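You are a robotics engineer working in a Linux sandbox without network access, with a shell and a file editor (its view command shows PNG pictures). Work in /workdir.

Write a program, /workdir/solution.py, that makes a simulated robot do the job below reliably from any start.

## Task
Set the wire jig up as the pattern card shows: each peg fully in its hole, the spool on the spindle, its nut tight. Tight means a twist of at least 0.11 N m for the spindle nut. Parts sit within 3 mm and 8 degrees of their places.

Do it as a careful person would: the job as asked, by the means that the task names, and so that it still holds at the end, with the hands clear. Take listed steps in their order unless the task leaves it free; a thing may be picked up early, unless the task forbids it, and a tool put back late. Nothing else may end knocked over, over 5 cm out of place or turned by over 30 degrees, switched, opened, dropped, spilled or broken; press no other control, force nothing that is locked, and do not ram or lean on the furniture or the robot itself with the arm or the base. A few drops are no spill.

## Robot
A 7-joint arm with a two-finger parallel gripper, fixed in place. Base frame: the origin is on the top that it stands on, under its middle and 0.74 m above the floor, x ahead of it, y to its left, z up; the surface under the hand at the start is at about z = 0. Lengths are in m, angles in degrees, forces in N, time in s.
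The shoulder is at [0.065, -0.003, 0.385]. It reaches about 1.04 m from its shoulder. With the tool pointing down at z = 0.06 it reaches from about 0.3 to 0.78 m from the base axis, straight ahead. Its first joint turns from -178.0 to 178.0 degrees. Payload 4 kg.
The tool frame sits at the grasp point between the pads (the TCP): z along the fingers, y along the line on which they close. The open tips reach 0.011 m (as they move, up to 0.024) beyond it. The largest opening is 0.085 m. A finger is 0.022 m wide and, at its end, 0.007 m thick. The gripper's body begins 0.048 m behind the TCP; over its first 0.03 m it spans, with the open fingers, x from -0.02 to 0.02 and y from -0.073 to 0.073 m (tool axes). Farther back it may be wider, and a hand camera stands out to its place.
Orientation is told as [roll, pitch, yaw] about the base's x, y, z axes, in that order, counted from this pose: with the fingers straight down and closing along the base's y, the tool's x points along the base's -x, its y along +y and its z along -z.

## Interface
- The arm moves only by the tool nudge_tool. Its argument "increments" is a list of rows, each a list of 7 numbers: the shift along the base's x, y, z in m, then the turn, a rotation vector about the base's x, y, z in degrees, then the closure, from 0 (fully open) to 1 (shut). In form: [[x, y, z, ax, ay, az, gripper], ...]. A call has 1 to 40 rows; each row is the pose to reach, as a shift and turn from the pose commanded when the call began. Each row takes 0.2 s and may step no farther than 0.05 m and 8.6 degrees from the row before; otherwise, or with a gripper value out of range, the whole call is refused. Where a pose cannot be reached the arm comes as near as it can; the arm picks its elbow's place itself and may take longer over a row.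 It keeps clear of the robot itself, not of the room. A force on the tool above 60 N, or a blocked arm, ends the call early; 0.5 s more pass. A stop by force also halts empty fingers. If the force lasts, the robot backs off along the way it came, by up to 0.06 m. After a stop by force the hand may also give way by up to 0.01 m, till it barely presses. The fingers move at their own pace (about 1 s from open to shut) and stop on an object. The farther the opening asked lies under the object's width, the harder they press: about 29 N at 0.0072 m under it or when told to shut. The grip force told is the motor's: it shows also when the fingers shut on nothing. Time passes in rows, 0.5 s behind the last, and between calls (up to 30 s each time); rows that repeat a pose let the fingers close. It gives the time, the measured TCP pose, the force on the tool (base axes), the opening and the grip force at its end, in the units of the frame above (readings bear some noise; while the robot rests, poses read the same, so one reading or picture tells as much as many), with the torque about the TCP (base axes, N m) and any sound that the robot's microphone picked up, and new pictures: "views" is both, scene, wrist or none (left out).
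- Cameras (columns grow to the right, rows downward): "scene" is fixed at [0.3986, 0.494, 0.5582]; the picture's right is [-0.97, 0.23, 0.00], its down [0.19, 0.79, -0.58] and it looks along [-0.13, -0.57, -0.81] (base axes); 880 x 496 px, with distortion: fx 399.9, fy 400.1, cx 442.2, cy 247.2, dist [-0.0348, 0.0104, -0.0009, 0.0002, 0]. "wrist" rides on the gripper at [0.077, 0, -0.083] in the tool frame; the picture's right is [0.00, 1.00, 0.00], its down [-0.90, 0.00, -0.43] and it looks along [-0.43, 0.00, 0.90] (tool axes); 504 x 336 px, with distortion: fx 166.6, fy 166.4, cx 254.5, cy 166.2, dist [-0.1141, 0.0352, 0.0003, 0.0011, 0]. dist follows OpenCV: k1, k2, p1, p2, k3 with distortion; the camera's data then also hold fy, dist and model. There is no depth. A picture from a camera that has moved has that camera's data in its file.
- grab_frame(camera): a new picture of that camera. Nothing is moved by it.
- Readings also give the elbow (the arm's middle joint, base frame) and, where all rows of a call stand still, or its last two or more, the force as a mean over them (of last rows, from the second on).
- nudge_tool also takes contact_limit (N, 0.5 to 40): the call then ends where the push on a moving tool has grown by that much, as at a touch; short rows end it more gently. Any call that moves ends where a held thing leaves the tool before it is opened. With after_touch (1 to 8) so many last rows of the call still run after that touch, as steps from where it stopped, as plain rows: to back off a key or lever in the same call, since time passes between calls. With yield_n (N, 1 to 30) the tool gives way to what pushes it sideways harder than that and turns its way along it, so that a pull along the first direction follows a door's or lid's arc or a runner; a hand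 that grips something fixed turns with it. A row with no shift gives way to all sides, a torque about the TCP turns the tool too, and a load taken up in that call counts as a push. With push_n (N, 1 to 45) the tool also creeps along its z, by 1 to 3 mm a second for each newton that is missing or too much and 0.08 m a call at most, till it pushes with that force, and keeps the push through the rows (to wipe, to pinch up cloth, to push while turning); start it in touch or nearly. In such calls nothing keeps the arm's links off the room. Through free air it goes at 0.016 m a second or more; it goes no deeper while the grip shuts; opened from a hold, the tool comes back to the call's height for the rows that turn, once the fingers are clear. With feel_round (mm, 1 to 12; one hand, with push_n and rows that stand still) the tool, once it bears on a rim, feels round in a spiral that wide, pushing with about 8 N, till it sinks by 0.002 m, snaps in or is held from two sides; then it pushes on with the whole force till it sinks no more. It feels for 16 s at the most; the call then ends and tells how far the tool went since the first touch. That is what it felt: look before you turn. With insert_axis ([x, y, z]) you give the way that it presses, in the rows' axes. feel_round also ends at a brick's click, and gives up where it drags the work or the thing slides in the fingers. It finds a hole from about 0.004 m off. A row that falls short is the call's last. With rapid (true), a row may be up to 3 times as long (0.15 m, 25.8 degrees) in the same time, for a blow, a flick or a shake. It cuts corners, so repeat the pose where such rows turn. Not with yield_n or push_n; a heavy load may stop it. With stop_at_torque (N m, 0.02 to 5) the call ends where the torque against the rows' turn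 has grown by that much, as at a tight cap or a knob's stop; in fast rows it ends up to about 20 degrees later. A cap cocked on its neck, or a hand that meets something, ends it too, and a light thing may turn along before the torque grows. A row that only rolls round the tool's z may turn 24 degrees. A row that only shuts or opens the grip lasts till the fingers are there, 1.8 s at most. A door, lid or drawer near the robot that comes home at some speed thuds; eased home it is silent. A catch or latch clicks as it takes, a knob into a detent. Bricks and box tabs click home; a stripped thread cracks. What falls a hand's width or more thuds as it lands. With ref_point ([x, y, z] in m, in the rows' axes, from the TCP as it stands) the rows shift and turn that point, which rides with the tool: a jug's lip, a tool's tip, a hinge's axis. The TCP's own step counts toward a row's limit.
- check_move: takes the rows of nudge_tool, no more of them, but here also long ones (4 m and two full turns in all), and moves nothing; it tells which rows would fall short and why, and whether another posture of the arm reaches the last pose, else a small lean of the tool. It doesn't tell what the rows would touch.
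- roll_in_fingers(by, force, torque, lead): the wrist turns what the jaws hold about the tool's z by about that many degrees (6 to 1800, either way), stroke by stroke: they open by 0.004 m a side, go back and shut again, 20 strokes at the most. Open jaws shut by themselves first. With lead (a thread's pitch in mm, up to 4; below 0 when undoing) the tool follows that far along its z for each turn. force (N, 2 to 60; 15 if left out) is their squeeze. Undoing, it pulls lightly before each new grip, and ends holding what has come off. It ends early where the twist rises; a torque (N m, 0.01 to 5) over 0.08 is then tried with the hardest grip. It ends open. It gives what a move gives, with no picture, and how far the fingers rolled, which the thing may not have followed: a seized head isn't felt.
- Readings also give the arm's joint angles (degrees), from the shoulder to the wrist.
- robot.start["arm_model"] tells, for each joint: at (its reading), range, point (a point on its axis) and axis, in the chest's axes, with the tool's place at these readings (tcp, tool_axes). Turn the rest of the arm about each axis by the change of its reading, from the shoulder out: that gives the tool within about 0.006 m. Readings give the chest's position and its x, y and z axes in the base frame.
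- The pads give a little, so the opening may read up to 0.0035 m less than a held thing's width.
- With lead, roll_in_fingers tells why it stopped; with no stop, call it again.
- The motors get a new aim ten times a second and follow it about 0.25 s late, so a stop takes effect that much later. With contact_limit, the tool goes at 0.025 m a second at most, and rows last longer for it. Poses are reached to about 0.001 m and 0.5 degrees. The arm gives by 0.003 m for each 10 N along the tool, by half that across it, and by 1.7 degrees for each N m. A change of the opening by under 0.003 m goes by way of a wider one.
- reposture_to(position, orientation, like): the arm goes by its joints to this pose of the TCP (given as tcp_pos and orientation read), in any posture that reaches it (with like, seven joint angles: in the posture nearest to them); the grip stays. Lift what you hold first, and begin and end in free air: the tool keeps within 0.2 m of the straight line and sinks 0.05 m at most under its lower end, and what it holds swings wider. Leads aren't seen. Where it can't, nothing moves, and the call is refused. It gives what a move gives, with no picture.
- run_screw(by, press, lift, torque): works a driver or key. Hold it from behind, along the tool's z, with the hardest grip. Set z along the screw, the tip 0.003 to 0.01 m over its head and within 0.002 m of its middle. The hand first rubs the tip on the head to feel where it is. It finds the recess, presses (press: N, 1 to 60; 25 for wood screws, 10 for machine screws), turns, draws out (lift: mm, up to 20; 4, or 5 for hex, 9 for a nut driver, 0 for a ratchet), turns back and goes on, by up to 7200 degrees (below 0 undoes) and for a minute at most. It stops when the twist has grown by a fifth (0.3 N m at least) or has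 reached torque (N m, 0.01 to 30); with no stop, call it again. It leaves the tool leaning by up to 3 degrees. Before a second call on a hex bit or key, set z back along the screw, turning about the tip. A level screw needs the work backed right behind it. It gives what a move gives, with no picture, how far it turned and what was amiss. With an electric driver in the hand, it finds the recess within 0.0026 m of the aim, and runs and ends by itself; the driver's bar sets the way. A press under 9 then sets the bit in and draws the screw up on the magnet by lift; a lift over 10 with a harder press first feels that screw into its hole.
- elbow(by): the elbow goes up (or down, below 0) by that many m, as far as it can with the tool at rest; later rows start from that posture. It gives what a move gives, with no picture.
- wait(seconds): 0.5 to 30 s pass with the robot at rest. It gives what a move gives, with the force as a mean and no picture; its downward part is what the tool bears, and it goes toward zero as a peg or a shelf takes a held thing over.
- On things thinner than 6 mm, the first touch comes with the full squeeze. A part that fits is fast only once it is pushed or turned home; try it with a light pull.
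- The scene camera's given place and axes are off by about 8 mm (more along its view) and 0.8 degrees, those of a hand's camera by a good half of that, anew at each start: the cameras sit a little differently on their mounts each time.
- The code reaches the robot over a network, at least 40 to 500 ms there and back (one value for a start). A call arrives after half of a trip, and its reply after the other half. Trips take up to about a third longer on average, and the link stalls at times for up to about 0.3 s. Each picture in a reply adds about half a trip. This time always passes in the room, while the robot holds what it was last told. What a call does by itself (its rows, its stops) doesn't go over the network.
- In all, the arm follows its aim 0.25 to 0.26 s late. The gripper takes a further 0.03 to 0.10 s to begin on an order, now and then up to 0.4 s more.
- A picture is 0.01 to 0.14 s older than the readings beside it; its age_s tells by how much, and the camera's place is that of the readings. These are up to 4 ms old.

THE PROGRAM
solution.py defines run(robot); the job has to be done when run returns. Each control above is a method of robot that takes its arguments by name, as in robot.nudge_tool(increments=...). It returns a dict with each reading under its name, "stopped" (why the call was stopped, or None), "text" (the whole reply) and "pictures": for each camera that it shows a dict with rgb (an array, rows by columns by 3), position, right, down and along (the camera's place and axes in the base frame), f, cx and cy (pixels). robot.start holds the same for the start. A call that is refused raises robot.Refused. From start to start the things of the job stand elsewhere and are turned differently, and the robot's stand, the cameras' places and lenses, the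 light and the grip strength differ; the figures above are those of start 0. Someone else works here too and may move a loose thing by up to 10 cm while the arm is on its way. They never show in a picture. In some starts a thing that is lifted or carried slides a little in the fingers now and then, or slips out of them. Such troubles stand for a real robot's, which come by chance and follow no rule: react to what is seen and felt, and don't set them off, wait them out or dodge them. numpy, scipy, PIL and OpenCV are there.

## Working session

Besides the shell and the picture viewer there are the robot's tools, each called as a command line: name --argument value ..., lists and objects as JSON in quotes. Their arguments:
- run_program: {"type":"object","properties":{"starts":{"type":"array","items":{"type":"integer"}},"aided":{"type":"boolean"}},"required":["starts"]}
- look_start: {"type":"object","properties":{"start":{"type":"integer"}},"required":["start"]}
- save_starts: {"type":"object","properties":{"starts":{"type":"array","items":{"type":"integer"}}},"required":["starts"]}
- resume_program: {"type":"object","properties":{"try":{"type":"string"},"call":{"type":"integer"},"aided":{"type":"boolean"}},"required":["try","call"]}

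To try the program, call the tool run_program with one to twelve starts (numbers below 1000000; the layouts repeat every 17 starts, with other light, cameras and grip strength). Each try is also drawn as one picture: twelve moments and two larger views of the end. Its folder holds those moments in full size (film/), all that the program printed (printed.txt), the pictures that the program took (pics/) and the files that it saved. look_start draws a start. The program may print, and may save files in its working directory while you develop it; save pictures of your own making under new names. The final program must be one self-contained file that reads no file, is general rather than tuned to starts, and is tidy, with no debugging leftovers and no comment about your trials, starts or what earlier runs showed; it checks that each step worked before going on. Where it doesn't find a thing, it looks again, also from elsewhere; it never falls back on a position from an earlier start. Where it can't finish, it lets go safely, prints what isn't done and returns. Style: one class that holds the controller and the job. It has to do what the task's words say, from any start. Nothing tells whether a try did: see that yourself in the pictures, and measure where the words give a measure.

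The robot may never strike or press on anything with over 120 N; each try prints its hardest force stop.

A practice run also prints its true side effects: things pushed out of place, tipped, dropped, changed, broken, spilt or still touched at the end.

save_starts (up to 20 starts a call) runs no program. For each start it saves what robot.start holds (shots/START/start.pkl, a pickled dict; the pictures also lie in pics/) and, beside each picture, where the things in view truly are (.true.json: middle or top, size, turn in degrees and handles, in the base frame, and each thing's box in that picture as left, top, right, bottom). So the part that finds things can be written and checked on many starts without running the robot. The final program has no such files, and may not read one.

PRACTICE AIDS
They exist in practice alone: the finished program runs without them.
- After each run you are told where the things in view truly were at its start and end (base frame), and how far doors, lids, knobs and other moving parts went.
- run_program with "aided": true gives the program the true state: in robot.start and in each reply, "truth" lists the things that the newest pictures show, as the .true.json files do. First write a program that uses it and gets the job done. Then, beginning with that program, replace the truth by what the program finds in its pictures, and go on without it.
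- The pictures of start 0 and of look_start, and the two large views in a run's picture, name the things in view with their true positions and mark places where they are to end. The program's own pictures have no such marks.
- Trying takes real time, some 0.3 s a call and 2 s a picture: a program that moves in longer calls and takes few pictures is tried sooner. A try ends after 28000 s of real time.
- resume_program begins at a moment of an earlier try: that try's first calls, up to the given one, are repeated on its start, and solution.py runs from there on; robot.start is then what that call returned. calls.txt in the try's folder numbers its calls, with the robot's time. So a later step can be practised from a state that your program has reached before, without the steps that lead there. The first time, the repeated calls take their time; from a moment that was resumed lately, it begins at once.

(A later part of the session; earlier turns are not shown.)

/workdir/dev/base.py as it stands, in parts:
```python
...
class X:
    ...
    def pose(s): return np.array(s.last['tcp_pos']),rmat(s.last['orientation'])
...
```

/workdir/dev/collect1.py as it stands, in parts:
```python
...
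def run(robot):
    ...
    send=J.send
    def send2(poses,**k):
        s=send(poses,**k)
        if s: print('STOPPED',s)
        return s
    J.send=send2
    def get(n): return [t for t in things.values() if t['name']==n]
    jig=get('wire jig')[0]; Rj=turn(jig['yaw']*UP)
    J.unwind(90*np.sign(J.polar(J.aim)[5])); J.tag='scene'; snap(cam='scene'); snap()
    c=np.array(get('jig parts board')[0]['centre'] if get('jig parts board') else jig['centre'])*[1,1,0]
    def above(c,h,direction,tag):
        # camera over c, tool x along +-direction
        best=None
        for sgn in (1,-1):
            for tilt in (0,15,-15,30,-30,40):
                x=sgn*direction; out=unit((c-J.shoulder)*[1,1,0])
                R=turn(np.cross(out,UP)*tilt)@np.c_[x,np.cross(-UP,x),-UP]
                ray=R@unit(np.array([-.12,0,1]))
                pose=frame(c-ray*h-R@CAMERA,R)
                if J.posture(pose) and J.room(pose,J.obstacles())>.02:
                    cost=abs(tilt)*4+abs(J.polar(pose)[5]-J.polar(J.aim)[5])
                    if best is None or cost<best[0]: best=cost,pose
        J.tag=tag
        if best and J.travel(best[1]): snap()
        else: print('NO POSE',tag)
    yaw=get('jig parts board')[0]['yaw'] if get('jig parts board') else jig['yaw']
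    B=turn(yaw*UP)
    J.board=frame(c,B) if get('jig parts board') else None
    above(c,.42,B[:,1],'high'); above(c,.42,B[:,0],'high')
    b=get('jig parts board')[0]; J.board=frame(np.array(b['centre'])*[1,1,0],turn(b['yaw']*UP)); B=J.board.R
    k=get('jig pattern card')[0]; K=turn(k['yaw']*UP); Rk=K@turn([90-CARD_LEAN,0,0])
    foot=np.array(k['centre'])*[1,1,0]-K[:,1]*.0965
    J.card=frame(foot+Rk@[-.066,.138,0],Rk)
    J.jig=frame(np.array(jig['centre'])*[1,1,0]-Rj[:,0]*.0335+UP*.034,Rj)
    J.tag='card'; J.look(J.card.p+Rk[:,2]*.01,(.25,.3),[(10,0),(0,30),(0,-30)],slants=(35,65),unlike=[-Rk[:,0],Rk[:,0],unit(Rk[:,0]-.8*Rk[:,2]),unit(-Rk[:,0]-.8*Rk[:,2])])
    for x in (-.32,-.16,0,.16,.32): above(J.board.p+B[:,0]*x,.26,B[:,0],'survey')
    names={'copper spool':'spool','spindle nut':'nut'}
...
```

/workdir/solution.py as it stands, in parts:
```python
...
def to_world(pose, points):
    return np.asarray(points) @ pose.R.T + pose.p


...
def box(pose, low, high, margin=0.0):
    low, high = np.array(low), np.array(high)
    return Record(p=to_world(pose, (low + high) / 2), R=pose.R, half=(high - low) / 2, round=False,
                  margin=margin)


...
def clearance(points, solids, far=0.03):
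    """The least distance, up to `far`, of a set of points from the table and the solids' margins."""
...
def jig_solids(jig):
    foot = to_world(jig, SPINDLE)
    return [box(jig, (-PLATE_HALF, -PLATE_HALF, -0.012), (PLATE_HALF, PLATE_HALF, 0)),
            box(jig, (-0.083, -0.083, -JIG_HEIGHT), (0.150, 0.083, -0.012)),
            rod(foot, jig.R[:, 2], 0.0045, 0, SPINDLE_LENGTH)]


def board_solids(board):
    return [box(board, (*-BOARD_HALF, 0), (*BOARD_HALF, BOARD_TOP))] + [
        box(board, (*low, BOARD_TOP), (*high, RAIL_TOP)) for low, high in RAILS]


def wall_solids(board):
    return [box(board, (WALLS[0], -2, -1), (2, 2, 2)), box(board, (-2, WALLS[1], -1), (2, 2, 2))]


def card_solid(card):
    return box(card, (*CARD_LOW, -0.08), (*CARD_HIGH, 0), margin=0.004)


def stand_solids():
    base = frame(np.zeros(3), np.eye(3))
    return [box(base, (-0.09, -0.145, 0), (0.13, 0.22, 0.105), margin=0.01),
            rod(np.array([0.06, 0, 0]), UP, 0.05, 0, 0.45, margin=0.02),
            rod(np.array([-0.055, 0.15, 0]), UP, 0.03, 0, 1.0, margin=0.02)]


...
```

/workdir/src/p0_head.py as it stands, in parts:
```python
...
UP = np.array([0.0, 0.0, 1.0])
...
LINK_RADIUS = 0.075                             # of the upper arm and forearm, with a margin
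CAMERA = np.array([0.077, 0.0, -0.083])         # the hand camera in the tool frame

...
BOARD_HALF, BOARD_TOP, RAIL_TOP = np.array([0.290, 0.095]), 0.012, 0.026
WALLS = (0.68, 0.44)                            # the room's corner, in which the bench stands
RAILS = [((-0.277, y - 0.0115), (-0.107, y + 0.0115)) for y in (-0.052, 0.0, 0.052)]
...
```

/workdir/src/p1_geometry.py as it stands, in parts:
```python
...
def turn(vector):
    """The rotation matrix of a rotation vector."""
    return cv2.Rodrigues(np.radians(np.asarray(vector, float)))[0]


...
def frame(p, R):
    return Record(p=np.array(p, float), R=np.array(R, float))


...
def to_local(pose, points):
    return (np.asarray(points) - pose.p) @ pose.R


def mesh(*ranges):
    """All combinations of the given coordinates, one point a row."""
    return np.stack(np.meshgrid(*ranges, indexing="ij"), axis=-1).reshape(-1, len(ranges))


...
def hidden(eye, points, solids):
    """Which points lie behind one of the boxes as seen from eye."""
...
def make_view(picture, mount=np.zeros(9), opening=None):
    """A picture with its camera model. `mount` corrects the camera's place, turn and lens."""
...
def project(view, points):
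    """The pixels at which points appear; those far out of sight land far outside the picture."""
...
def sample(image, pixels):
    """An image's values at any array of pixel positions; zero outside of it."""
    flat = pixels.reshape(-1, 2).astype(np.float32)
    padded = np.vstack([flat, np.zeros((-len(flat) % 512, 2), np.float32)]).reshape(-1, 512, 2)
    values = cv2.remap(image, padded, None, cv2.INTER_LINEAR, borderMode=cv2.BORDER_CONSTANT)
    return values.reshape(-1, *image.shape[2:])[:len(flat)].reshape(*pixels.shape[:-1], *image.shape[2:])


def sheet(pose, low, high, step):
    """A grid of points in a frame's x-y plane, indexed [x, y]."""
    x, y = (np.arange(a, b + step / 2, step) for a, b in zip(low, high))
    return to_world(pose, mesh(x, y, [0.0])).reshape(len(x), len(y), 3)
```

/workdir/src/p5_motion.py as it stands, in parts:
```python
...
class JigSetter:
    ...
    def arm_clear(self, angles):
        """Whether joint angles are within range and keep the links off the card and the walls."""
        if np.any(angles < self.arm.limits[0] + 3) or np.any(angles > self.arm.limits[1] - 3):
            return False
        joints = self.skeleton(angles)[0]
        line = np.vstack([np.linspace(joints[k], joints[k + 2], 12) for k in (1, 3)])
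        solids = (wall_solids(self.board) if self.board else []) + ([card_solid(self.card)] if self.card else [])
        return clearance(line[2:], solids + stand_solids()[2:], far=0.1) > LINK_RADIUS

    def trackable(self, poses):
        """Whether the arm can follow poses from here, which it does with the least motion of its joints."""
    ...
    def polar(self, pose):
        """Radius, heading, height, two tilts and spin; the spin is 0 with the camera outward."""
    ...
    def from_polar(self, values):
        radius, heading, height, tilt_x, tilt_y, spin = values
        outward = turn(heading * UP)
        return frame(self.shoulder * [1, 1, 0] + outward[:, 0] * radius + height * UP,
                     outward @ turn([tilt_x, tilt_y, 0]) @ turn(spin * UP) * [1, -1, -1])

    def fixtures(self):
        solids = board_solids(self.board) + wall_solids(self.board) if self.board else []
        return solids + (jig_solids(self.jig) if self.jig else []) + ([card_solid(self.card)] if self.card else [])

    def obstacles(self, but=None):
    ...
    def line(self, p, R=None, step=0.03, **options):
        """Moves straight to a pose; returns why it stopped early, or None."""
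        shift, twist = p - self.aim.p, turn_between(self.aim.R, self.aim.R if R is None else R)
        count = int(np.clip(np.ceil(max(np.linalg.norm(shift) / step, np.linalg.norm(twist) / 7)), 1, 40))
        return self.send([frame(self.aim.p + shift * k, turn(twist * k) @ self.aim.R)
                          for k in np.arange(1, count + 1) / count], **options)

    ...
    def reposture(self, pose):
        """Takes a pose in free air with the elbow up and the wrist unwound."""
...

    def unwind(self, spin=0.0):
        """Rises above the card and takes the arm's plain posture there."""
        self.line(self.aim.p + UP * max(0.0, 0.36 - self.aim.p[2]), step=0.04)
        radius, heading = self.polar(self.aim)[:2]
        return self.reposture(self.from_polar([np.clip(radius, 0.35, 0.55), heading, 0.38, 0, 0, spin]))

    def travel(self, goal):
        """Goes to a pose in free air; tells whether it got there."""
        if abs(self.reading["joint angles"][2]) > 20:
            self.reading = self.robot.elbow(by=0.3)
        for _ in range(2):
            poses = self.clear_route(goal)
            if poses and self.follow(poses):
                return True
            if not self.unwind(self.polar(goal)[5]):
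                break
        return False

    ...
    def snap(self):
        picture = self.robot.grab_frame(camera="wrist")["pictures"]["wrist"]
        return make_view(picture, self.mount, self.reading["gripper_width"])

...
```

```bash
cd /workdir && cat > dev/lib.py <<'E'
import sys,pickle,glob,json,time,os
import numpy as np
sys.path.insert(0,'/workdir/dev')
from mont import mont as _mont
np.set_printoptions(precision=3,suppress=True,linewidth=200)
exec(''.join(open(f).read() for f in sorted(glob.glob('/workdir/src/p[0-9]*.py'))))
BT={0:(.478,.144,-135),1:(.478,.144,-135),2:(.443,.109,-135),3:(.49,.064,180),4:(.513,.18,-135),5:(.513,.18,-135),6:(.407,.144,-135),7:(.61,.236,0),8:(.44,-.136,180),9:(.44,.214,180),10:(.407,.215,-135),11:(.49,.164,180),12:(.61,.236,0),13:(.443,.25,-135),14:(.44,.214,180),15:(.478,.144,-135),16:(.61,.236,0)}
def true_board(s): b=BT[s%17]; return frame([b[0],b[1],0],turn(b[2]*UP))
def show(ims,cols,scale=1,out='/tmp/m.png'):
    ims=[np.clip(i,0,255).astype(np.uint8) for i in ims]
    _mont([np.ascontiguousarray(i[...,::-1]) if i.ndim==3 else np.dstack([i]*3) for i in ims],cols,out,scale)
def label(im,t):
    im=np.ascontiguousarray(np.clip(im,0,255).astype(np.uint8)); cv2.putText(im,str(t),(2,12),0,.4,(255,0,0),1); return im
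def upright(o): return np.ascontiguousarray(np.rot90(o))
E
cat dev/mont.py; python - <<'E'
exec(open('/workdir/dev/lib.py').read())
for s in list(range(18))+[19,25,34]:
    st=pickle.load(open(f'shots/{s}/start.pkl','rb')); v=make_view(st['pictures']['scene']); b=true_board(s)
    b.p[2]=.012
    o=sample(v.rgb,project(v,sheet(b,(.17,-.07),(.27,.07),.005))).reshape(-1,3)
    t=sample(v.rgb,project(v,sheet(b,(-.3,-.3),(.2,-.15),.01))).reshape(-1,3); t=t[t.sum(1)>0]
    f=lambda c:np.r_[np.median(c,0).round(),np.median(np.log((c[:,1:2]+4)/(c[:,[0,2]]+4)),0).round(2)]
    print(s,f(o),f(t),f(v.rgb.reshape(-1,3)))
E
```

```text
import sys,cv2,numpy as np
def mont(ims,cols,out,scale=1):
    ims=[cv2.resize(i,None,fx=scale,fy=scale,interpolation=cv2.INTER_CUBIC) if scale!=1 else i for i in ims]
    h=max(i.shape[0] for i in ims); w=max(i.shape[1] for i in ims)
    rows=(len(ims)+cols-1)//cols
    M=np.zeros((rows*h,cols*w,3),np.uint8)
    for k,i in enumerate(ims):
        M[k//cols*h:k//cols*h+i.shape[0],k%cols*w:k%cols*w+i.shape[1]]=i
    cv2.imwrite(out,M)
if __name__=='__main__':
    out,cols,scale=sys.argv[1],int(sys.argv[2]),float(sys.argv[3])
    ims=[]
    for f in sys.argv[4:]:
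        i=cv2.imread(f); cv2.putText(i,f.split('/')[-1][:-4],(3,12),0,0.4,(0,0,255),1); ims.append(i)
    mont(ims,cols,out,scale)
0 [63.   88.   74.    0.32  0.16] [195.   170.   110.    -0.14   0.42] [166.   151.   110.    -0.02   0.07]
1 [ 83.   119.   106.     0.34   0.11] [234.   217.   154.    -0.08   0.33] [203.   186.   140.    -0.01   0.07]
2 [71.   98.   80.    0.28  0.18] [213.   181.   110.    -0.16   0.47] [178.   169.   148.    -0.02   0.08]
3 [66.   89.   70.    0.29  0.22] [218.   181.   108.    -0.18   0.49] [152.   139.   104.    -0.08   0.22]
4 [68.   96.   80.    0.33  0.17] [226.   199.   127.    -0.12   0.42] [169.   168.   135.    -0.     0.08]
5 [ 77.   108.    94.     0.32   0.12] [223.   196.   133.    -0.13   0.37] [199.   177.   128.    -0.06   0.13]
6 [54.   75.   61.    0.31  0.2 ] [202.   173.   107.    -0.14   0.43] [152.   142.   106.    -0.04   0.14]
7 [68.   97.   85.    0.33  0.12] [205.   180.   118.    -0.12   0.41] [170.   170.   164.     0.02   0.01]
8 [57.   76.   60.    0.25  0.21] [182.   144.    83.    -0.23   0.53] [131.   117.    86.    -0.13   0.24]
9 [56.   81.   70.    0.34  0.14] [178.   154.   101.    -0.13   0.38] [119.   112.    91.    -0.06   0.17]
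10 [ 81.   114.    94.     0.33   0.19] [231.   206.   133.    -0.1    0.41] [193.   182.   134.    -0.04   0.19]
11 [73.   97.   78.    0.26  0.21] [225.   192.   119.    -0.16   0.45] [183.   159.   116.    -0.1    0.23]
12 [ 88.   129.   114.     0.37   0.12] [244.   223.   151.    -0.09   0.38] [194.   194.   153.     0.01   0.06]
13 [ 70.   104.    93.     0.38   0.1 ] [212.   202.   138.    -0.05   0.37] [166.   172.   140.     0.04   0.04]
14 [53.   72.   56.    0.29  0.24] [184.   153.    90.    -0.17   0.49] [125.   114.    84.    -0.06   0.15]
15 [65.  90.  72.   0.3  0.2] [207.   173.   104.    -0.17   0.47] [172.   160.   121.    -0.03   0.09]
16 [68.   90.   73.    0.27  0.19] [207.   171.   105.    -0.19   0.47] [184.   168.   147.    -0.06   0.09]
17 [59.   89.   80.    0.38  0.1 ] [217.   199.   140.    -0.08   0.34] [179.   184.   177.     0.04  -0.  ]
19 [38.   54.   45.    0.31  0.15] [147.   122.    78.    -0.19   0.44] [119.   112.    93.    -0.05   0.07]
25 [ 72.   105.    91.     0.36   0.14] [207.   190.   122.    -0.09   0.43] [163.   167.   148.     0.03   0.04]
34 [51.   75.   67.    0.35  0.12] [187.   163.   111.    -0.13   0.36] [154.   152.   139.     0.01   0.01]
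```

```bash
cd /workdir && cat > src/p2_scene.py <<'E'
# ---------------------------------------------------------------- finding the fixed things

def ramp(values, low, high):
    return np.clip((values - low) / (high - low), 0, 1).astype(np.float32)


def tones(view):
    """Each pixel's log brightness, its green against red, and its green against blue."""
    if "tones" not in view.maps:
        red, green, blue = np.moveaxis(np.log(cv2.GaussianBlur(view.rgb, (0, 0), 0.6) + 4), 2, 0)
        view.maps["tones"] = np.dstack([green, green - red, green - blue])
    return view.maps["tones"]


def overlay(views, points, measure, solids=()):
    """The mean of a measure of the pictures at points in space, and how many pictures show each."""
    total, count = 0.0, 0.0
    for view in views:
        pixels = project(view, points)
        seen = sample(view.free, pixels) * ~hidden(view.p, points, solids)
        total, count = total + seen * sample(measure(view), pixels), count + seen
    return (total / np.maximum(count, 0.5)).astype(np.float32), count


def best_placing(layers, points, size, yaws):
    """Slides and turns stencils over maps of the same level sheet; gives the best score and frame."""
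    step = np.linalg.norm(points[1, 0] - points[0, 0])
    span = np.arange(-int(size / step), int(size / step) + 1) * step
    offsets = mesh(span, span, [0.0]).reshape(len(span), len(span), 3)
    plane = np.array([points[1, 0] - points[0, 0], points[0, 1] - points[0, 0], UP * step]) / step
    best = -np.inf, None
    for yaw in yaws:
        local = offsets @ plane @ turn(yaw * UP)
        score = sum(cv2.filter2D(values, -1, stencil(local).astype(np.float32), borderType=cv2.BORDER_CONSTANT)
                    for values, stencil in layers) * step ** 2
        if score.max() > best[0]:
            best = score.max(), frame(points[np.unravel_index(score.argmax(), score.shape)], turn(yaw * UP))
    return best


def inside(points, low, high, blur=0.003):
    """One within a rectangle and zero outside of it, with a soft edge."""
    depth = np.minimum(points[..., :2] - low, high - points[..., :2]).min(axis=-1)
    return ramp(depth, -blur / 2, blur / 2)


def yaw_of(pose):
    return np.degrees(np.arctan2(pose.R[1, 0], pose.R[0, 0]))


def felt(view):
    """One on the board's green felt, a little below zero on wood."""
    _, against_red, against_blue = np.moveaxis(tones(view), 2, 0)
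    return (ramp(against_red, 0.08, 0.2) * ramp(against_blue, -0.05, 0.05)
            - 0.3 * ramp(-against_red, -0.03, 0.05) * ramp(against_blue, 0.2, 0.3))


def find_board(views, near=None):
    """The parts board's frame, from anywhere on the bench or close to an earlier guess; or None."""
    def stencil(points):
        rails = sum(inside(points, np.array(low), np.array(high)) for low, high in RAILS)
        return 2 * (inside(points, 0.003 - BOARD_HALF, BOARD_HALF - 0.003) - rails) - inside(
            points, -0.03 - BOARD_HALF, BOARD_HALF + 0.03)

    searches = [(0.002, 0.35, np.arange(-3, 3.1, 0.3))]
    if near is None:
        near, searches = frame([0.45, 0, 0], np.eye(3)), [(0.008, 0.8, range(0, 360, 3))] + searches
    for step, size, yaws in searches:
        points = sheet(frame(near.p * [1, 1, 0] + UP * BOARD_TOP, near.R), (-size, -size), (size, size), step)
        score, near = best_placing([(overlay(views, points, felt)[0], stencil)], points, 0.345,
                                   yaw_of(near) + np.array(yaws))
    return frame(near.p * [1, 1, 0], near.R) if score > 0.03 else None


E
python - <<'E'
exec(open('/workdir/dev/lib.py').read().replace("if score > 0.03","if 1"))
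bp=best_placing
def best_placing(*a):
    global sc
    r=bp(*a); sc=r[0]; return r
for s in list(range(18))+[19,25,34]:
    st=pickle.load(open(f'shots/{s}/start.pkl','rb')); v=make_view(st['pictures']['scene']); b=true_board(s)
    t=time.time(); f=find_board([v])
    print(s,round(sc,3),f and to_local(b,f.p),f and round((yaw_of(f)-yaw_of(b)+180)%360-180,1),round(time.time()-t,1))
E
```

```text
0 0.06 [0.003 0.008 0.   ] 0.9 3.3
1 0.059 [ 0.003 -0.014  0.   ] -0.9 3.5
2 0.055 [ 0.014 -0.008  0.   ] 0.6 3.6
3 0.068 [-0.008  0.002  0.   ] -0.9 3.5
4 0.051 [-0.011 -0.006  0.   ] -0.3 3.7
5 0.052 [-0.013  0.002  0.   ] -0.9 3.4
6 0.076 [-0.01   0.002  0.   ] -0.9 3.1
7 0.04 [0.002 0.022 0.   ] 1.2 3.1
8 0.058 [ 0.004 -0.006  0.   ] 0.9 3.7
9 0.076 [-0.01  -0.002  0.   ] -0.6 3.3
10 0.061 [0.008 0.001 0.   ] -0.6 3.5
11 0.058 [-0.    -0.002  0.   ] -0.3 3.5
12 0.06 [-0.002  0.012  0.   ] 0.6 3.4
13 0.054 [0.    0.019 0.   ] -0.6 3.3
14 0.072 [-0.004 -0.     0.   ] 0.0 3.6
15 0.068 [-0.006 -0.007  0.   ] -0.6 3.7
16 0.053 [0.006 0.004 0.   ] 0.6 3.6
17 0.055 [-0.005  0.01   0.   ] -0.3 3.7
19 0.056 [-0.011  0.005  0.   ] 0.6 3.5
25 0.068 [0.006 0.004 0.   ] 0.0 3.4
34 0.058 [0.005 0.001 0.   ] 0.9 2.9
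```

```bash
cd /workdir && python - <<'E'
p='src/p2_scene.py'; s=open(p).read()
s=s.replace("score > 0.03","score > 0.025")
open(p,'w').write(s)
p='src/p5_motion.py'; s=open(p).read()
a=s.index("    def unwind("); b=s.index("    def travel(")
s=s[:a]+'''    def unwind(self, spin=0.0):
        """Rises above the card's height and takes the arm's plain posture in front of the board."""
        self.line(self.aim.p + UP * np.clip(HIGH - self.aim.p[2], 0, 0.12), step=0.04)
        middle = to_world(self.board, [0, -0.08, 0]) if self.board else self.aim.p
        for place in (self.aim.p, middle):
            radius, heading = self.polar(frame(place, self.aim.R))[:2]
            home = self.from_polar([np.clip(radius, 0.38, 0.55), heading, HIGH, 0, 0, spin])
            if self.trackable([frame(p, self.aim.R) for p in np.linspace(self.aim.p, home.p, 9)]):
                self.line(home.p, step=0.04)
        return self.reposture(home)

'''+s[b:]
s=s.replace('''        solids = board_solids(self.board) + wall_solids(self.board) if self.board else []
        return solids + (jig_solids(self.jig) if self.jig else []) + ([card_solid(self.card)] if self.card else [])
''','''        if not self.board:
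            return []
        return board_solids(self.board) + self.background() + (jig_solids(self.jig) if self.jig else [])
''').replace('''    def fixtures(self):''','''    def background(self):
        """The walls and the card or, until that is found, all the room where it may stand."""
        card = card_solid(self.card) if self.card else box(self.board, (-0.35, 0.13, 0), (0.35, WALLS[1], 0.27))
        return wall_solids(self.board) + [card]

    def fixtures(self):''').replace('''        solids = (wall_solids(self.board) if self.board else []) + ([card_solid(self.card)] if self.card else [])
        return clearance(line[2:], solids + stand_solids()[2:], far=0.1) > LINK_RADIUS
''','''        solids = stand_solids()[2:] + (self.background() if self.board else [])
        return clearance(line[2:], solids, far=0.1) > LINK_RADIUS
''')
open(p,'w').write(s)
p='src/p0_head.py'; s=open(p).read()
s=s.replace("CAMERA = np","HIGH = 0.38                                     # a height at which the hand clears everything\nCAMERA = np")
open(p,'w').write(s)
p='dev/collect1.py'; s=open(p).read()
a=s.index("    J.unwind(90"); b=s.index("    def above(")
s=s[:a]+'''    J.board=find_board([make_view(robot.start['pictures']['scene'])])
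    J.unwind(90*np.sign(J.polar(J.aim)[5])); J.tag='scene'; snap(cam='scene'); snap()
    c=J.board.p; B=J.board.R
'''+s[b:]
a=s.index("    yaw=get("); b=s.index("    above(c,.42,B[:,1]")
s=s[:a]+s[b:]
open(p,'w').write(s)
E
cat > mk.sh <<'E'
#!/bin/bash
cd /workdir; cat src/p[0-9]*.py $@ > solution.py; python -m py_compile solution.py && wc -l solution.py
E
chmod +x mk.sh; ./mk.sh dev/collect1.py; sed -n '/^def run/,$p' solution.py | sed -n 24,50p
```

```text
697 solution.py
    def send2(poses,**k):
        s=send(poses,**k)
        if s: print('STOPPED',s)
        return s
    J.send=send2
    def get(n): return [t for t in things.values() if t['name']==n]
    jig=get('wire jig')[0]; Rj=turn(jig['yaw']*UP)
    J.board=find_board([make_view(robot.start['pictures']['scene'])])
    J.unwind(90*np.sign(J.polar(J.aim)[5])); J.tag='scene'; snap(cam='scene'); snap()
    c=J.board.p; B=J.board.R
    def above(c,h,direction,tag):
        # camera over c, tool x along +-direction
        best=None
        for sgn in (1,-1):
            for tilt in (0,15,-15,30,-30,40):
                x=sgn*direction; out=unit((c-J.shoulder)*[1,1,0])
                R=turn(np.cross(out,UP)*tilt)@np.c_[x,np.cross(-UP,x),-UP]
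                ray=R@unit(np.array([-.12,0,1]))
                pose=frame(c-ray*h-R@CAMERA,R)
                if J.posture(pose) and J.room(pose,J.obstacles())>.02:
                    cost=abs(tilt)*4+abs(J.polar(pose)[5]-J.polar(J.aim)[5])
                    if best is None or cost<best[0]: best=cost,pose
        J.tag=tag
        if best and J.travel(best[1]): snap()
        else: print('NO POSE',tag)
    above(c,.42,B[:,1],'high'); above(c,.42,B[:,0],'high')
    b=get('jig parts board')[0]; J.board=frame(np.array(b['centre'])*[1,1,0],turn(b['yaw']*UP)); B=J.board.R
```

run_program --starts '[34,36,37,38,39,40,41,42,43]' --aided true

```text
start 34: the program ran to its end; ended at 162 s after 109 calls; force stops 0; side effects: none; picture: runs/008_start34/film.png
truly, at the start (base frame, m): wire jig middle [0.454, 0.12, 0.035], turned -135.0 degrees; large former middle [0.351, 0.217, 0.016], turned -10.0 degrees; large former middle [0.691, 0.192, 0.016], turned -115.0 degrees; medium former middle [0.465, 0.322, 0.016], turned 102.0 degrees; medium former middle [0.723, 0.33, 0.016], turned -92.0 degrees; brass peg middle [0.493, 0.343, 0.016], turned 151.0 degrees; brass peg middle [0.675, 0.319, 0.03], turned -6.0 degrees; brass peg middle [0.419, 0.252, 0.016], turned -59.0 degrees; brass peg middle [0.742, 0.224, 0.016], turned 157.0 degrees; brass peg middle [0.555, 0.374, 0.016], turned 168.0 degrees; copper spool middle [0.23, 0.098, 0.011], turned -115.0 degrees; spindle nut middle [0.323, 0.152, 0.007], turned -47.0 degrees; jig pattern card middle [0.635, -0.016, 0.133], turned -137.0 degrees; jig parts board middle [0.478, 0.144, 0.013], turned -135.0 degrees
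truly, at the end (base frame, m): wire jig middle [0.454, 0.12, 0.035], turned -135.0 degrees; large former middle [0.351, 0.217, 0.016], turned -10.0 degrees; large former middle [0.691, 0.192, 0.016], turned -115.0 degrees; medium former middle [0.465, 0.322, 0.016], turned 102.0 degrees; medium former middle [0.723, 0.33, 0.016], turned -92.0 degrees; brass peg middle [0.493, 0.343, 0.016], turned 151.0 degrees; brass peg middle [0.675, 0.319, 0.03], turned -6.0 degrees; brass peg middle [0.419, 0.252, 0.016], turned -59.0 degrees; brass peg middle [0.742, 0.224, 0.016], turned 157.0 degrees; brass peg middle [0.555, 0.374, 0.016], turned 168.0 degrees; copper spool middle [0.23, 0.098, 0.011], turned -115.0 degrees; spindle nut middle [0.323, 0.152, 0.007], turned -47.0 degrees; jig parts board middle [0.478, 0.144, 0.013], turned -135.0 degrees; jig pattern card middle [0.635, -0.016, 0.133], turned -137.0 degrees

start 36: the program ran to its end; ended at 125 s after 101 calls; force stops 0; side effects: none; picture: runs/008_start36/film.png
truly, at the start (base frame, m): wire jig middle [0.402, 0.102, 0.035], turned 53.0 degrees; large former middle [0.597, 0.303, 0.026], turned 93.0 degrees; large former middle [0.621, 0.4, 0.016], turned 38.0 degrees; medium former middle [0.484, 0.351, 0.016], turned 44.0 degrees; medium former middle [0.697, 0.274, 0.013], turned 75.0 degrees; brass peg middle [0.663, 0.298, 0.028], turned 135.0 degrees; brass peg middle [0.55, 0.041, 0.006], turned 54.0 degrees; brass peg middle [0.433, -0.057, 0.016], turned 166.0 degrees; brass peg middle [0.723, 0.219, 0.016], turned 30.0 degrees; brass peg middle [0.569, 0.406, 0.016], turned -154.0 degrees; copper spool middle [0.333, -0.09, 0.023], turned -162.0 degrees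; spindle nut middle [0.225, -0.021, 0.019], turned -150.0 degrees; jig parts board middle [0.443, 0.109, 0.013], turned -135.0 degrees; jig pattern card middle [0.667, -0.046, 0.133], turned -135.0 degrees
truly, at the end (base frame, m): wire jig middle [0.402, 0.102, 0.035], turned 53.0 degrees; large former middle [0.597, 0.303, 0.026], turned 93.0 degrees; large former middle [0.621, 0.4, 0.016], turned 38.0 degrees; medium former middle [0.484, 0.351, 0.016], turned 44.0 degrees; medium former middle [0.697, 0.274, 0.013], turned 75.0 degrees; brass peg middle [0.663, 0.298, 0.028], turned 135.0 degrees; brass peg middle [0.55, 0.041, 0.006], turned 54.0 degrees; brass peg middle [0.433, -0.057, 0.016], turned 166.0 degrees; brass peg middle [0.723, 0.219, 0.016], turned 30.0 degrees; brass peg middle [0.569, 0.406, 0.016], turned -154.0 degrees; copper spool middle [0.333, -0.09, 0.023], turned -162.0 degrees; spindle nut middle [0.225, -0.021, 0.019], turned -150.0 degrees; jig parts board middle [0.443, 0.109, 0.013], turned -135.0 degrees; jig pattern card middle [0.667, -0.046, 0.133], turned -135.0 degrees

start 37: the program ran to its end; ended at 156 s after 117 calls; force stops 0; side effects: none; picture: runs/008_start37/film.png
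truly, at the start (base frame, m): wire jig middle [0.444, 0.194, 0.032], turned -79.0 degrees; large former middle [0.663, 0.198, 0.016], turned 51.0 degrees; large former middle [0.679, -0.054, 0.016], turned -79.0 degrees; medium former middle [0.564, 0.014, 0.028], turned -93.0 degrees; medium former middle [0.784, -0.079, 0.016], turned -158.0 degrees; brass peg middle [0.792, -0.045, 0.016], turned 32.0 degrees; brass peg middle [0.828, 0.131, 0.016], turned 27.0 degrees; brass peg middle [0.514, -0.029, 0.028], turned 176.0 degrees; brass peg middle [0.614, 0.153, 0.028], turned 158.0 degrees; brass peg middle [0.653, 0.157, 0.028], turned 85.0 degrees; copper spool middle [0.275, 0.189, 0.011], turned -155.0 degrees; spindle nut middle [0.215, 0.068, 0.019], turned -111.0 degrees; jig pattern card middle [0.47, -0.211, 0.133], turned 178.0 degrees; jig parts board middle [0.49, 0.064, 0.013], turned -180.0 degrees
truly, at the end (base frame, m): wire jig middle [0.444, 0.194, 0.032], turned -79.0 degrees; large former middle [0.663, 0.198, 0.016], turned 51.0 degrees; large former middle [0.679, -0.054, 0.016], turned -79.0 degrees; medium former middle [0.564, 0.014, 0.028], turned -93.0 degrees; medium former middle [0.784, -0.079, 0.016], turned -158.0 degrees; brass peg middle [0.792, -0.045, 0.016], turned 32.0 degrees; brass peg middle [0.828, 0.131, 0.016], turned 27.0 degrees; brass peg middle [0.514, -0.029, 0.028], turned 176.0 degrees; brass peg middle [0.614, 0.153, 0.028], turned 158.0 degrees; brass peg middle [0.653, 0.157, 0.028], turned 85.0 degrees; copper spool middle [0.275, 0.189, 0.011], turned -155.0 degrees; spindle nut middle [0.215, 0.068, 0.019], turned -111.0 degrees; jig parts board middle [0.49, 0.064, 0.013], turned -180.0 degrees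; jig pattern card middle [0.47, -0.211, 0.133], turned 178.0 degrees

start 38: the program ran to its end; ended at 189 s after 100 calls; force stops 0; side effects: none; picture: runs/008_start38/film.png
truly, at the start (base frame, m): wire jig middle [0.49, 0.156, 0.035], turned -135.0 degrees; large former middle [0.698, 0.248, 0.028], turned -150.0 degrees; large former middle [0.745, 0.409, 0.016], turned 59.0 degrees; medium former middle [0.648, 0.271, 0.028], turned -92.0 degrees; medium former middle [0.678, 0.471, 0.016], turned -128.0 degrees; brass peg middle [0.611, 0.39, 0.028], turned -64.0 degrees; brass peg middle [0.371, 0.213, 0.016], turned 139.0 degrees; brass peg middle [0.662, 0.437, 0.028], turned -80.0 degrees; brass peg middle [0.523, 0.314, 0.028], turned 144.0 degrees; brass peg middle [0.51, 0.346, 0.016], turned -3.0 degrees; copper spool middle [0.368, -0.072, 0.023], turned 168.0 degrees; spindle nut middle [0.356, 0.063, 0.019], turned 28.0 degrees; jig parts board middle [0.513, 0.179, 0.013], turned -135.0 degrees
truly, at the end (base frame, m): wire jig middle [0.49, 0.156, 0.035], turned -135.0 degrees; large former middle [0.698, 0.248, 0.028], turned -150.0 degrees; large former middle [0.745, 0.409, 0.016], turned 59.0 degrees; medium former middle [0.648, 0.271, 0.028], turned -92.0 degrees; medium former middle [0.678, 0.471, 0.016], turned -128.0 degrees; brass peg middle [0.611, 0.39, 0.028], turned -64.0 degrees; brass peg middle [0.371, 0.213, 0.016], turned 139.0 degrees; brass peg middle [0.662, 0.437, 0.028], turned -80.0 degrees; brass peg middle [0.523, 0.314, 0.028], turned 144.0 degrees; brass peg middle [0.51, 0.346, 0.016], turned -3.0 degrees; copper spool middle [0.368, -0.072, 0.023], turned 168.0 degrees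; spindle nut middle [0.336, -0.016, 0.019], turned 23.0 degrees; jig parts board middle [0.513, 0.179, 0.013], turned -135.0 degrees

start 39: the program ran to its end; ended at 198 s after 110 calls; force stops 0; side effects: none; picture: runs/008_start39/film.png
truly, at the start (base frame, m): wire jig middle [0.49, 0.156, 0.035], turned -135.0 degrees; large former middle [0.73, 0.428, 0.016], turned -54.0 degrees; large former middle [0.706, 0.341, 0.025], turned 72.0 degrees; medium former middle [0.57, 0.45, 0.016], turned 76.0 degrees; medium former middle [0.414, 0.276, 0.016], turned -40.0 degrees; brass peg middle [0.664, 0.474, 0.016], turned 118.0 degrees; brass peg middle [0.627, 0.212, 0.03], turned -179.0 degrees; brass peg middle [0.788, 0.293, 0.006], turned 45.0 degrees; brass peg middle [0.675, 0.182, 0.016], turned 175.0 degrees; brass peg middle [0.61, 0.432, 0.016], turned 109.0 degrees; copper spool middle [0.349, -0.014, 0.023], turned 179.0 degrees; spindle nut middle [0.33, 0.197, 0.007], turned 146.0 degrees; jig parts board middle [0.513, 0.18, 0.013], turned -135.0 degrees
truly, at the end (base frame, m): wire jig middle [0.49, 0.156, 0.035], turned -135.0 degrees; large former middle [0.73, 0.428, 0.016], turned -54.0 degrees; large former middle [0.706, 0.341, 0.025], turned 72.0 degrees; medium former middle [0.57, 0.45, 0.016], turned 76.0 degrees; medium former middle [0.414, 0.276, 0.016], turned -40.0 degrees; brass peg middle [0.664, 0.474, 0.016], turned 118.0 degrees; brass peg middle [0.627, 0.212, 0.03], turned -179.0 degrees; brass peg middle [0.788, 0.293, 0.006], turned 45.0 degrees; brass peg middle [0.675, 0.182, 0.016], turned 175.0 degrees; brass peg middle [0.61, 0.432, 0.016], turned 109.0 degrees; copper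 spool middle [0.349, -0.014, 0.023], turned 179.0 degrees; spindle nut middle [0.33, 0.197, 0.007], turned 146.0 degrees; jig parts board middle [0.513, 0.18, 0.013], turned -135.0 degrees; jig pattern card middle [0.684, -0.036, 0.133], turned -127.0 degrees

start 40: the program ran to its end; ended at 194 s after 115 calls; force stops 0; side effects: none; picture: runs/008_start40/film.png
truly, at the start (base frame, m): wire jig middle [0.296, 0.252, 0.031], turned 146.0 degrees; large former middle [0.61, 0.403, 0.016], turned 27.0 degrees; large former middle [0.527, 0.443, 0.016], turned -96.0 degrees; medium former middle [0.411, 0.132, 0.028], turned -53.0 degrees; medium former middle [0.486, 0.126, 0.028], turned -177.0 degrees; brass peg middle [0.378, 0.107, 0.028], turned -115.0 degrees; brass peg middle [0.488, 0.389, 0.016], turned -16.0 degrees; brass peg middle [0.659, 0.229, 0.016], turned 100.0 degrees; brass peg middle [0.631, 0.261, 0.028], turned -122.0 degrees; brass peg middle [0.451, 0.034, 0.016], turned 110.0 degrees; copper spool middle [0.203, 0.064, 0.023], turned 155.0 degrees; spindle nut middle [0.218, -0.012, 0.019], turned 179.0 degrees; jig parts board middle [0.407, 0.144, 0.013], turned -135.0 degrees; jig pattern card middle [0.593, -0.063, 0.133], turned -125.0 degrees
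truly, at the end (base frame, m): wire jig middle [0.296, 0.252, 0.031], turned 146.0 degrees; large former middle [0.61, 0.403, 0.016], turned 27.0 degrees; large former middle [0.527, 0.443, 0.016], turned -96.0 degrees; medium former middle [0.411, 0.132, 0.028], turned -53.0 degrees; medium former middle [0.486, 0.126, 0.028], turned -177.0 degrees; brass peg middle [0.378, 0.107, 0.028], turned -115.0 degrees; brass peg middle [0.488, 0.389, 0.016], turned -16.0 degrees; brass peg middle [0.659, 0.229, 0.016], turned 100.0 degrees; brass peg middle [0.631, 0.261, 0.028], turned -122.0 degrees; brass peg middle [0.451, 0.034, 0.016], turned 110.0 degrees; copper spool middle [0.203, 0.064, 0.023], turned 155.0 degrees; spindle nut middle [0.218, -0.012, 0.019], turned 179.0 degrees; jig pattern card middle [0.593, -0.063, 0.133], turned -125.0 degrees; jig parts board middle [0.407, 0.144, 0.013], turned -135.0 degrees

start 41: the program ran to its end; ended at 132 s after 102 calls; force stops 0; side effects: none; picture: runs/008_start41/film.png
truly, at the start (base frame, m): wire jig middle [0.644, 0.236, 0.035], turned 0.0 degrees; large former middle [0.508, 0.1, 0.016], turned -31.0 degrees; large former middle [0.415, 0.118, 0.016], turned 126.0 degrees; medium former middle [0.354, 0.325, 0.028], turned 0.0 degrees; medium former middle [0.488, 0.198, 0.03], turned 65.0 degrees; brass peg middle [0.37, 0.116, 0.006], turned 15.0 degrees; brass peg middle [0.335, 0.371, 0.016], turned 156.0 degrees; brass peg middle [0.368, 0.096, 0.016], turned 121.0 degrees; brass peg middle [0.328, 0.107, 0.016], turned 4.0 degrees; brass peg middle [0.721, 0.105, 0.016], turned -111.0 degrees; copper spool middle [0.868, 0.202, 0.023], turned -56.0 degrees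; spindle nut middle [0.569, 0.109, 0.007], turned 171.0 degrees; jig parts board middle [0.61, 0.236, 0.013], turned 0.0 degrees
truly, at the end (base frame, m): wire jig middle [0.644, 0.236, 0.035], turned 0.0 degrees; large former middle [0.508, 0.1, 0.016], turned -31.0 degrees; large former middle [0.415, 0.118, 0.016], turned 126.0 degrees; medium former middle [0.354, 0.325, 0.028], turned 0.0 degrees; medium former middle [0.488, 0.198, 0.03], turned 65.0 degrees; brass peg middle [0.37, 0.116, 0.006], turned 15.0 degrees; brass peg middle [0.335, 0.371, 0.016], turned 156.0 degrees; brass peg middle [0.368, 0.096, 0.016], turned 121.0 degrees; brass peg middle [0.328, 0.107, 0.016], turned 4.0 degrees; brass peg middle [0.721, 0.105, 0.016], turned -111.0 degrees; copper spool middle [0.868, 0.202, 0.023], turned -56.0 degrees; spindle nut middle [0.569, 0.109, 0.007], turned 171.0 degrees; jig parts board middle [0.61, 0.236, 0.013], turned 0.0 degrees; jig pattern card middle [0.609, 0.478, 0.133], turned -9.0 degrees

start 42: the program ran to its end; ended at 214 s after 114 calls; force stops 0; side effects: none; picture: runs/008_start42/film.png
truly, at the start (base frame, m): wire jig middle [0.347, -0.017, 0.033], turned -163.0 degrees; large former middle [0.514, 0.014, 0.016], turned -75.0 degrees; large former middle [0.783, -0.206, 0.016], turned -58.0 degrees; medium former middle [0.42, -0.188, 0.028], turned -138.0 degrees; medium former middle [0.689, -0.229, 0.028], turned 109.0 degrees; brass peg middle [0.749, -0.255, 0.016], turned 89.0 degrees; brass peg middle [0.618, -0.25, 0.006], turned 63.0 degrees; brass peg middle [0.69, -0.161, 0.021], turned 148.0 degrees; brass peg middle [0.57, -0.15, 0.03], turned -52.0 degrees; brass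 peg middle [0.511, -0.246, 0.016], turned -64.0 degrees; copper spool middle [0.314, -0.2, 0.023], turned 75.0 degrees; spindle nut middle [0.195, -0.253, 0.012], turned -4.0 degrees; jig parts board middle [0.44, -0.136, 0.013], turned -180.0 degrees; jig pattern card middle [0.417, -0.373, 0.133], turned -178.0 degrees
truly, at the end (base frame, m): wire jig middle [0.347, -0.017, 0.033], turned -163.0 degrees; large former middle [0.514, 0.014, 0.016], turned -75.0 degrees; large former middle [0.783, -0.206, 0.016], turned -58.0 degrees; medium former middle [0.42, -0.188, 0.028], turned -138.0 degrees; medium former middle [0.689, -0.229, 0.028], turned 109.0 degrees; brass peg middle [0.749, -0.255, 0.016], turned 89.0 degrees; brass peg middle [0.618, -0.25, 0.006], turned 63.0 degrees; brass peg middle [0.69, -0.161, 0.021], turned 148.0 degrees; brass peg middle [0.57, -0.15, 0.03], turned -52.0 degrees; brass peg middle [0.511, -0.246, 0.016], turned -64.0 degrees; copper spool middle [0.314, -0.2, 0.023], turned 75.0 degrees; spindle nut middle [0.195, -0.253, 0.012], turned -4.0 degrees; jig parts board middle [0.44, -0.136, 0.013], turned -180.0 degrees; jig pattern card middle [0.417, -0.373, 0.133], turned -178.0 degrees

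start 43: the program ran to its end; ended at 204 s after 124 calls; force stops 0; side effects: none; picture: runs/008_start43/film.png
truly, at the start (base frame, m): wire jig middle [0.398, 0.332, 0.033], turned 78.0 degrees; large former middle [0.463, 0.146, 0.028], turned -50.0 degrees; large former middle [0.359, 0.056, 0.016], turned 140.0 degrees; medium former middle [0.714, 0.328, 0.016], turned -55.0 degrees; medium former middle [0.63, 0.342, 0.016], turned -143.0 degrees; brass peg middle [0.515, 0.173, 0.028], turned -37.0 degrees; brass peg middle [0.741, 0.156, 0.016], turned -155.0 degrees; brass peg middle [0.398, 0.107, 0.016], turned -67.0 degrees; brass peg middle [0.611, 0.248, 0.028], turned 153.0 degrees; brass peg middle [0.77, 0.248, 0.016], turned 138.0 degrees; copper spool middle [0.243, 0.326, 0.019], turned -8.0 degrees; spindle nut middle [0.196, 0.121, 0.019], turned 80.0 degrees; jig parts board middle [0.44, 0.214, 0.013], turned -180.0 degrees; jig pattern card middle [0.414, -0.058, 0.133], turned 180.0 degrees
truly, at the end (base frame, m): wire jig middle [0.398, 0.332, 0.033], turned 78.0 degrees; large former middle [0.463, 0.146, 0.028], turned -50.0 degrees; large former middle [0.359, 0.056, 0.016], turned 140.0 degrees; medium former middle [0.714, 0.328, 0.016], turned -55.0 degrees; medium former middle [0.63, 0.342, 0.016], turned -143.0 degrees; brass peg middle [0.515, 0.173, 0.028], turned -37.0 degrees; brass peg middle [0.741, 0.156, 0.016], turned -155.0 degrees; brass peg middle [0.398, 0.107, 0.016], turned -67.0 degrees; brass peg middle [0.611, 0.248, 0.028], turned 153.0 degrees; brass peg middle [0.77, 0.248, 0.016], turned 138.0 degrees; copper spool middle [0.277, 0.4, 0.011], turned -15.0 degrees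; spindle nut middle [0.196, 0.121, 0.019], turned 80.0 degrees; jig parts board middle [0.44, 0.214, 0.013], turned -180.0 degrees; jig pattern card middle [0.414, -0.058, 0.133], turned 180.0 degrees
```

```bash
cd /workdir; for s in 34 36 37 38 39 40 41 42 43; do echo $s $(grep -c elbow runs/008_start$s/log.txt) $(grep -c repost runs/008_start$s/log.txt) $(tail -1 runs/008_start$s/log.txt | cut -c1-80); done; grep -h "elbow\|repost" runs/008_start42/log.txt | cut -c1-170
```

```text
34 9 2 ('spool', ((0.23), (0.098), (0.011)), 0) 161.9 208 [0.2802, 0.1826, 0.0703] [ 3
36 5 1 ('brass peg', ((0.723), (0.219), (0.016)), 0) 124.9 183 [0.705, 0.3241, 0.0484]
37 6 5 ('large former', ((0.679), (-0.054), (0.016)), 180) 155.3 210 [0.6933, -0.0386,
38 4 1 ('large former', ((0.745), (0.409), (0.016)), 0) 187.5 217 [0.7253, 0.4575, 0.08
39 8 2 ('spool', ((0.349), (-0.014), (0.023)), 0) 197.0 239 [0.3651, -0.0128, 0.0759] [
40 13 3 ('brass peg', ((0.659), (0.229), (0.016)), 0) 193.9 228 [0.7594, 0.2027, 0.0622]
41 6 1 ('spool', ((0.868), (0.202), (0.023)), 0) 131.6 187 [0.8515, 0.2147, 0.0753] [
42 12 3 ('brass peg', ((0.618), (-0.25), (0.006)), 90) 213.7 241 [0.6199, -0.1396, 0.062
43 7 6 ('brass peg', ((0.398), (0.107), (0.016)), 0) 203.9 238 [0.475, 0.1714, 0.0889]
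  repost [29.0, 17.9, 52.0, 96.6, -14.8, 72.6, -153.8] [-7.6, 14.4, 3.2, 94.8, -0.8, 71.0, -89.1] 4.2 None
  elbow [-26.2, 38.1, -20.1, 130.8, 44.0, 17.7, 47.4] [-20.1, 36.6, -11.4, 131.1, 27.9, 14.4, 63.4] 2.4 [-0.1 -0.5  0.3] None
  elbow [-60.9, 51.0, -23.4, 138.3, 58.4, -13.7, 94.9] [-50.5, 48.4, -8.8, 138.9, 72.0, -24.7, 81.0] 2.5 [-0.2  0.  -0.1] None
  elbow [-12.5, 68.7, 27.8, 79.5, 146.3, -86.8, -47.7] [-19.8, 66.4, 14.0, 79.4, 156.0, -81.9, -55.9] 2.3 [ 0.   0.1 -0.3] None
  elbow [11.4, 56.5, 31.3, 95.2, 158.7, -65.6, -71.6] [4.4, 54.3, 19.4, 94.7, 168.1, -63.3, -80.6] 2.4 [ 0.4  0.8 -0.2] None
  elbow [-12.0, 57.2, 30.9, 97.9, 148.2, -50.2, -68.0] [-18.4, 54.8, 20.1, 98.0, 159.2, -46.3, -77.4] 2.6 [ 0.2  1.  -0.2] None
  elbow [-25.2, 45.0, 21.6, 135.9, 145.6, -0.6, -35.1] [-25.2, 45.0, 21.5, 135.9, 145.6, -0.6, -35.1] 2.4 [0.1 0.5 0.3] None
  elbow [27.6, 74.4, 58.9, 109.9, 154.0, -40.8, -48.1] [21.5, 67.4, 47.3, 109.8, 173.4, -37.2, -66.4] 3.2 [-0.4 -0.1 -0.3] None
  repost [50.5, 59.8, 87.5, 81.3, 165.3, -96.7, -48.7] [-9.7, 12.2, -1.3, 97.7, 0.2, 70.1, 141.4] 12.5 None
  elbow [11.7, 55.4, 23.2, 124.5, 36.3, 33.0, 68.3] [-1.9, 53.1, 4.6, 124.1, 53.4, 43.6, 51.1] 2.7 [0.4 0.2 0.4] None
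  elbow [-21.5, 52.1, 33.2, 140.7, 64.3, 3.4, 27.0] [-37.2, 47.9, 11.3, 140.1, 85.7, 20.4, 4.6] 3.2 [ 0.  -0.3  0.2] None
  elbow [-83.3, 50.9, -21.3, 139.4, 116.5, 18.4, -56.1] [-80.4, 49.9, -17.0, 139.5, 122.4, 15.3, -61.9] 2.5 [-0.1  0.1 -0.2] None
  repost [-22.5, 16.1, 57.8, 99.8, 165.6, -71.8, -104.1] [-6.1, 12.1, 2.9, 97.8, -0.5, 70.3, 26.1] 17.6 None
  elbow [16.7, 58.5, 20.9, 90.0, -23.1, 51.7, -37.9] [13.7, 57.7, 15.9, 89.9, -18.0, 50.3, -42.0] 2.3 [ 0.6 -0.3  0.6] None
  elbow [-2.3, 67.3, 20.5, 59.3, -21.0, 72.1, -48.7] [-6.0, 66.4, 11.3, 59.4, -12.3, 70.3, -53.6] 2.3 [0.  0.5 0.2] None
```

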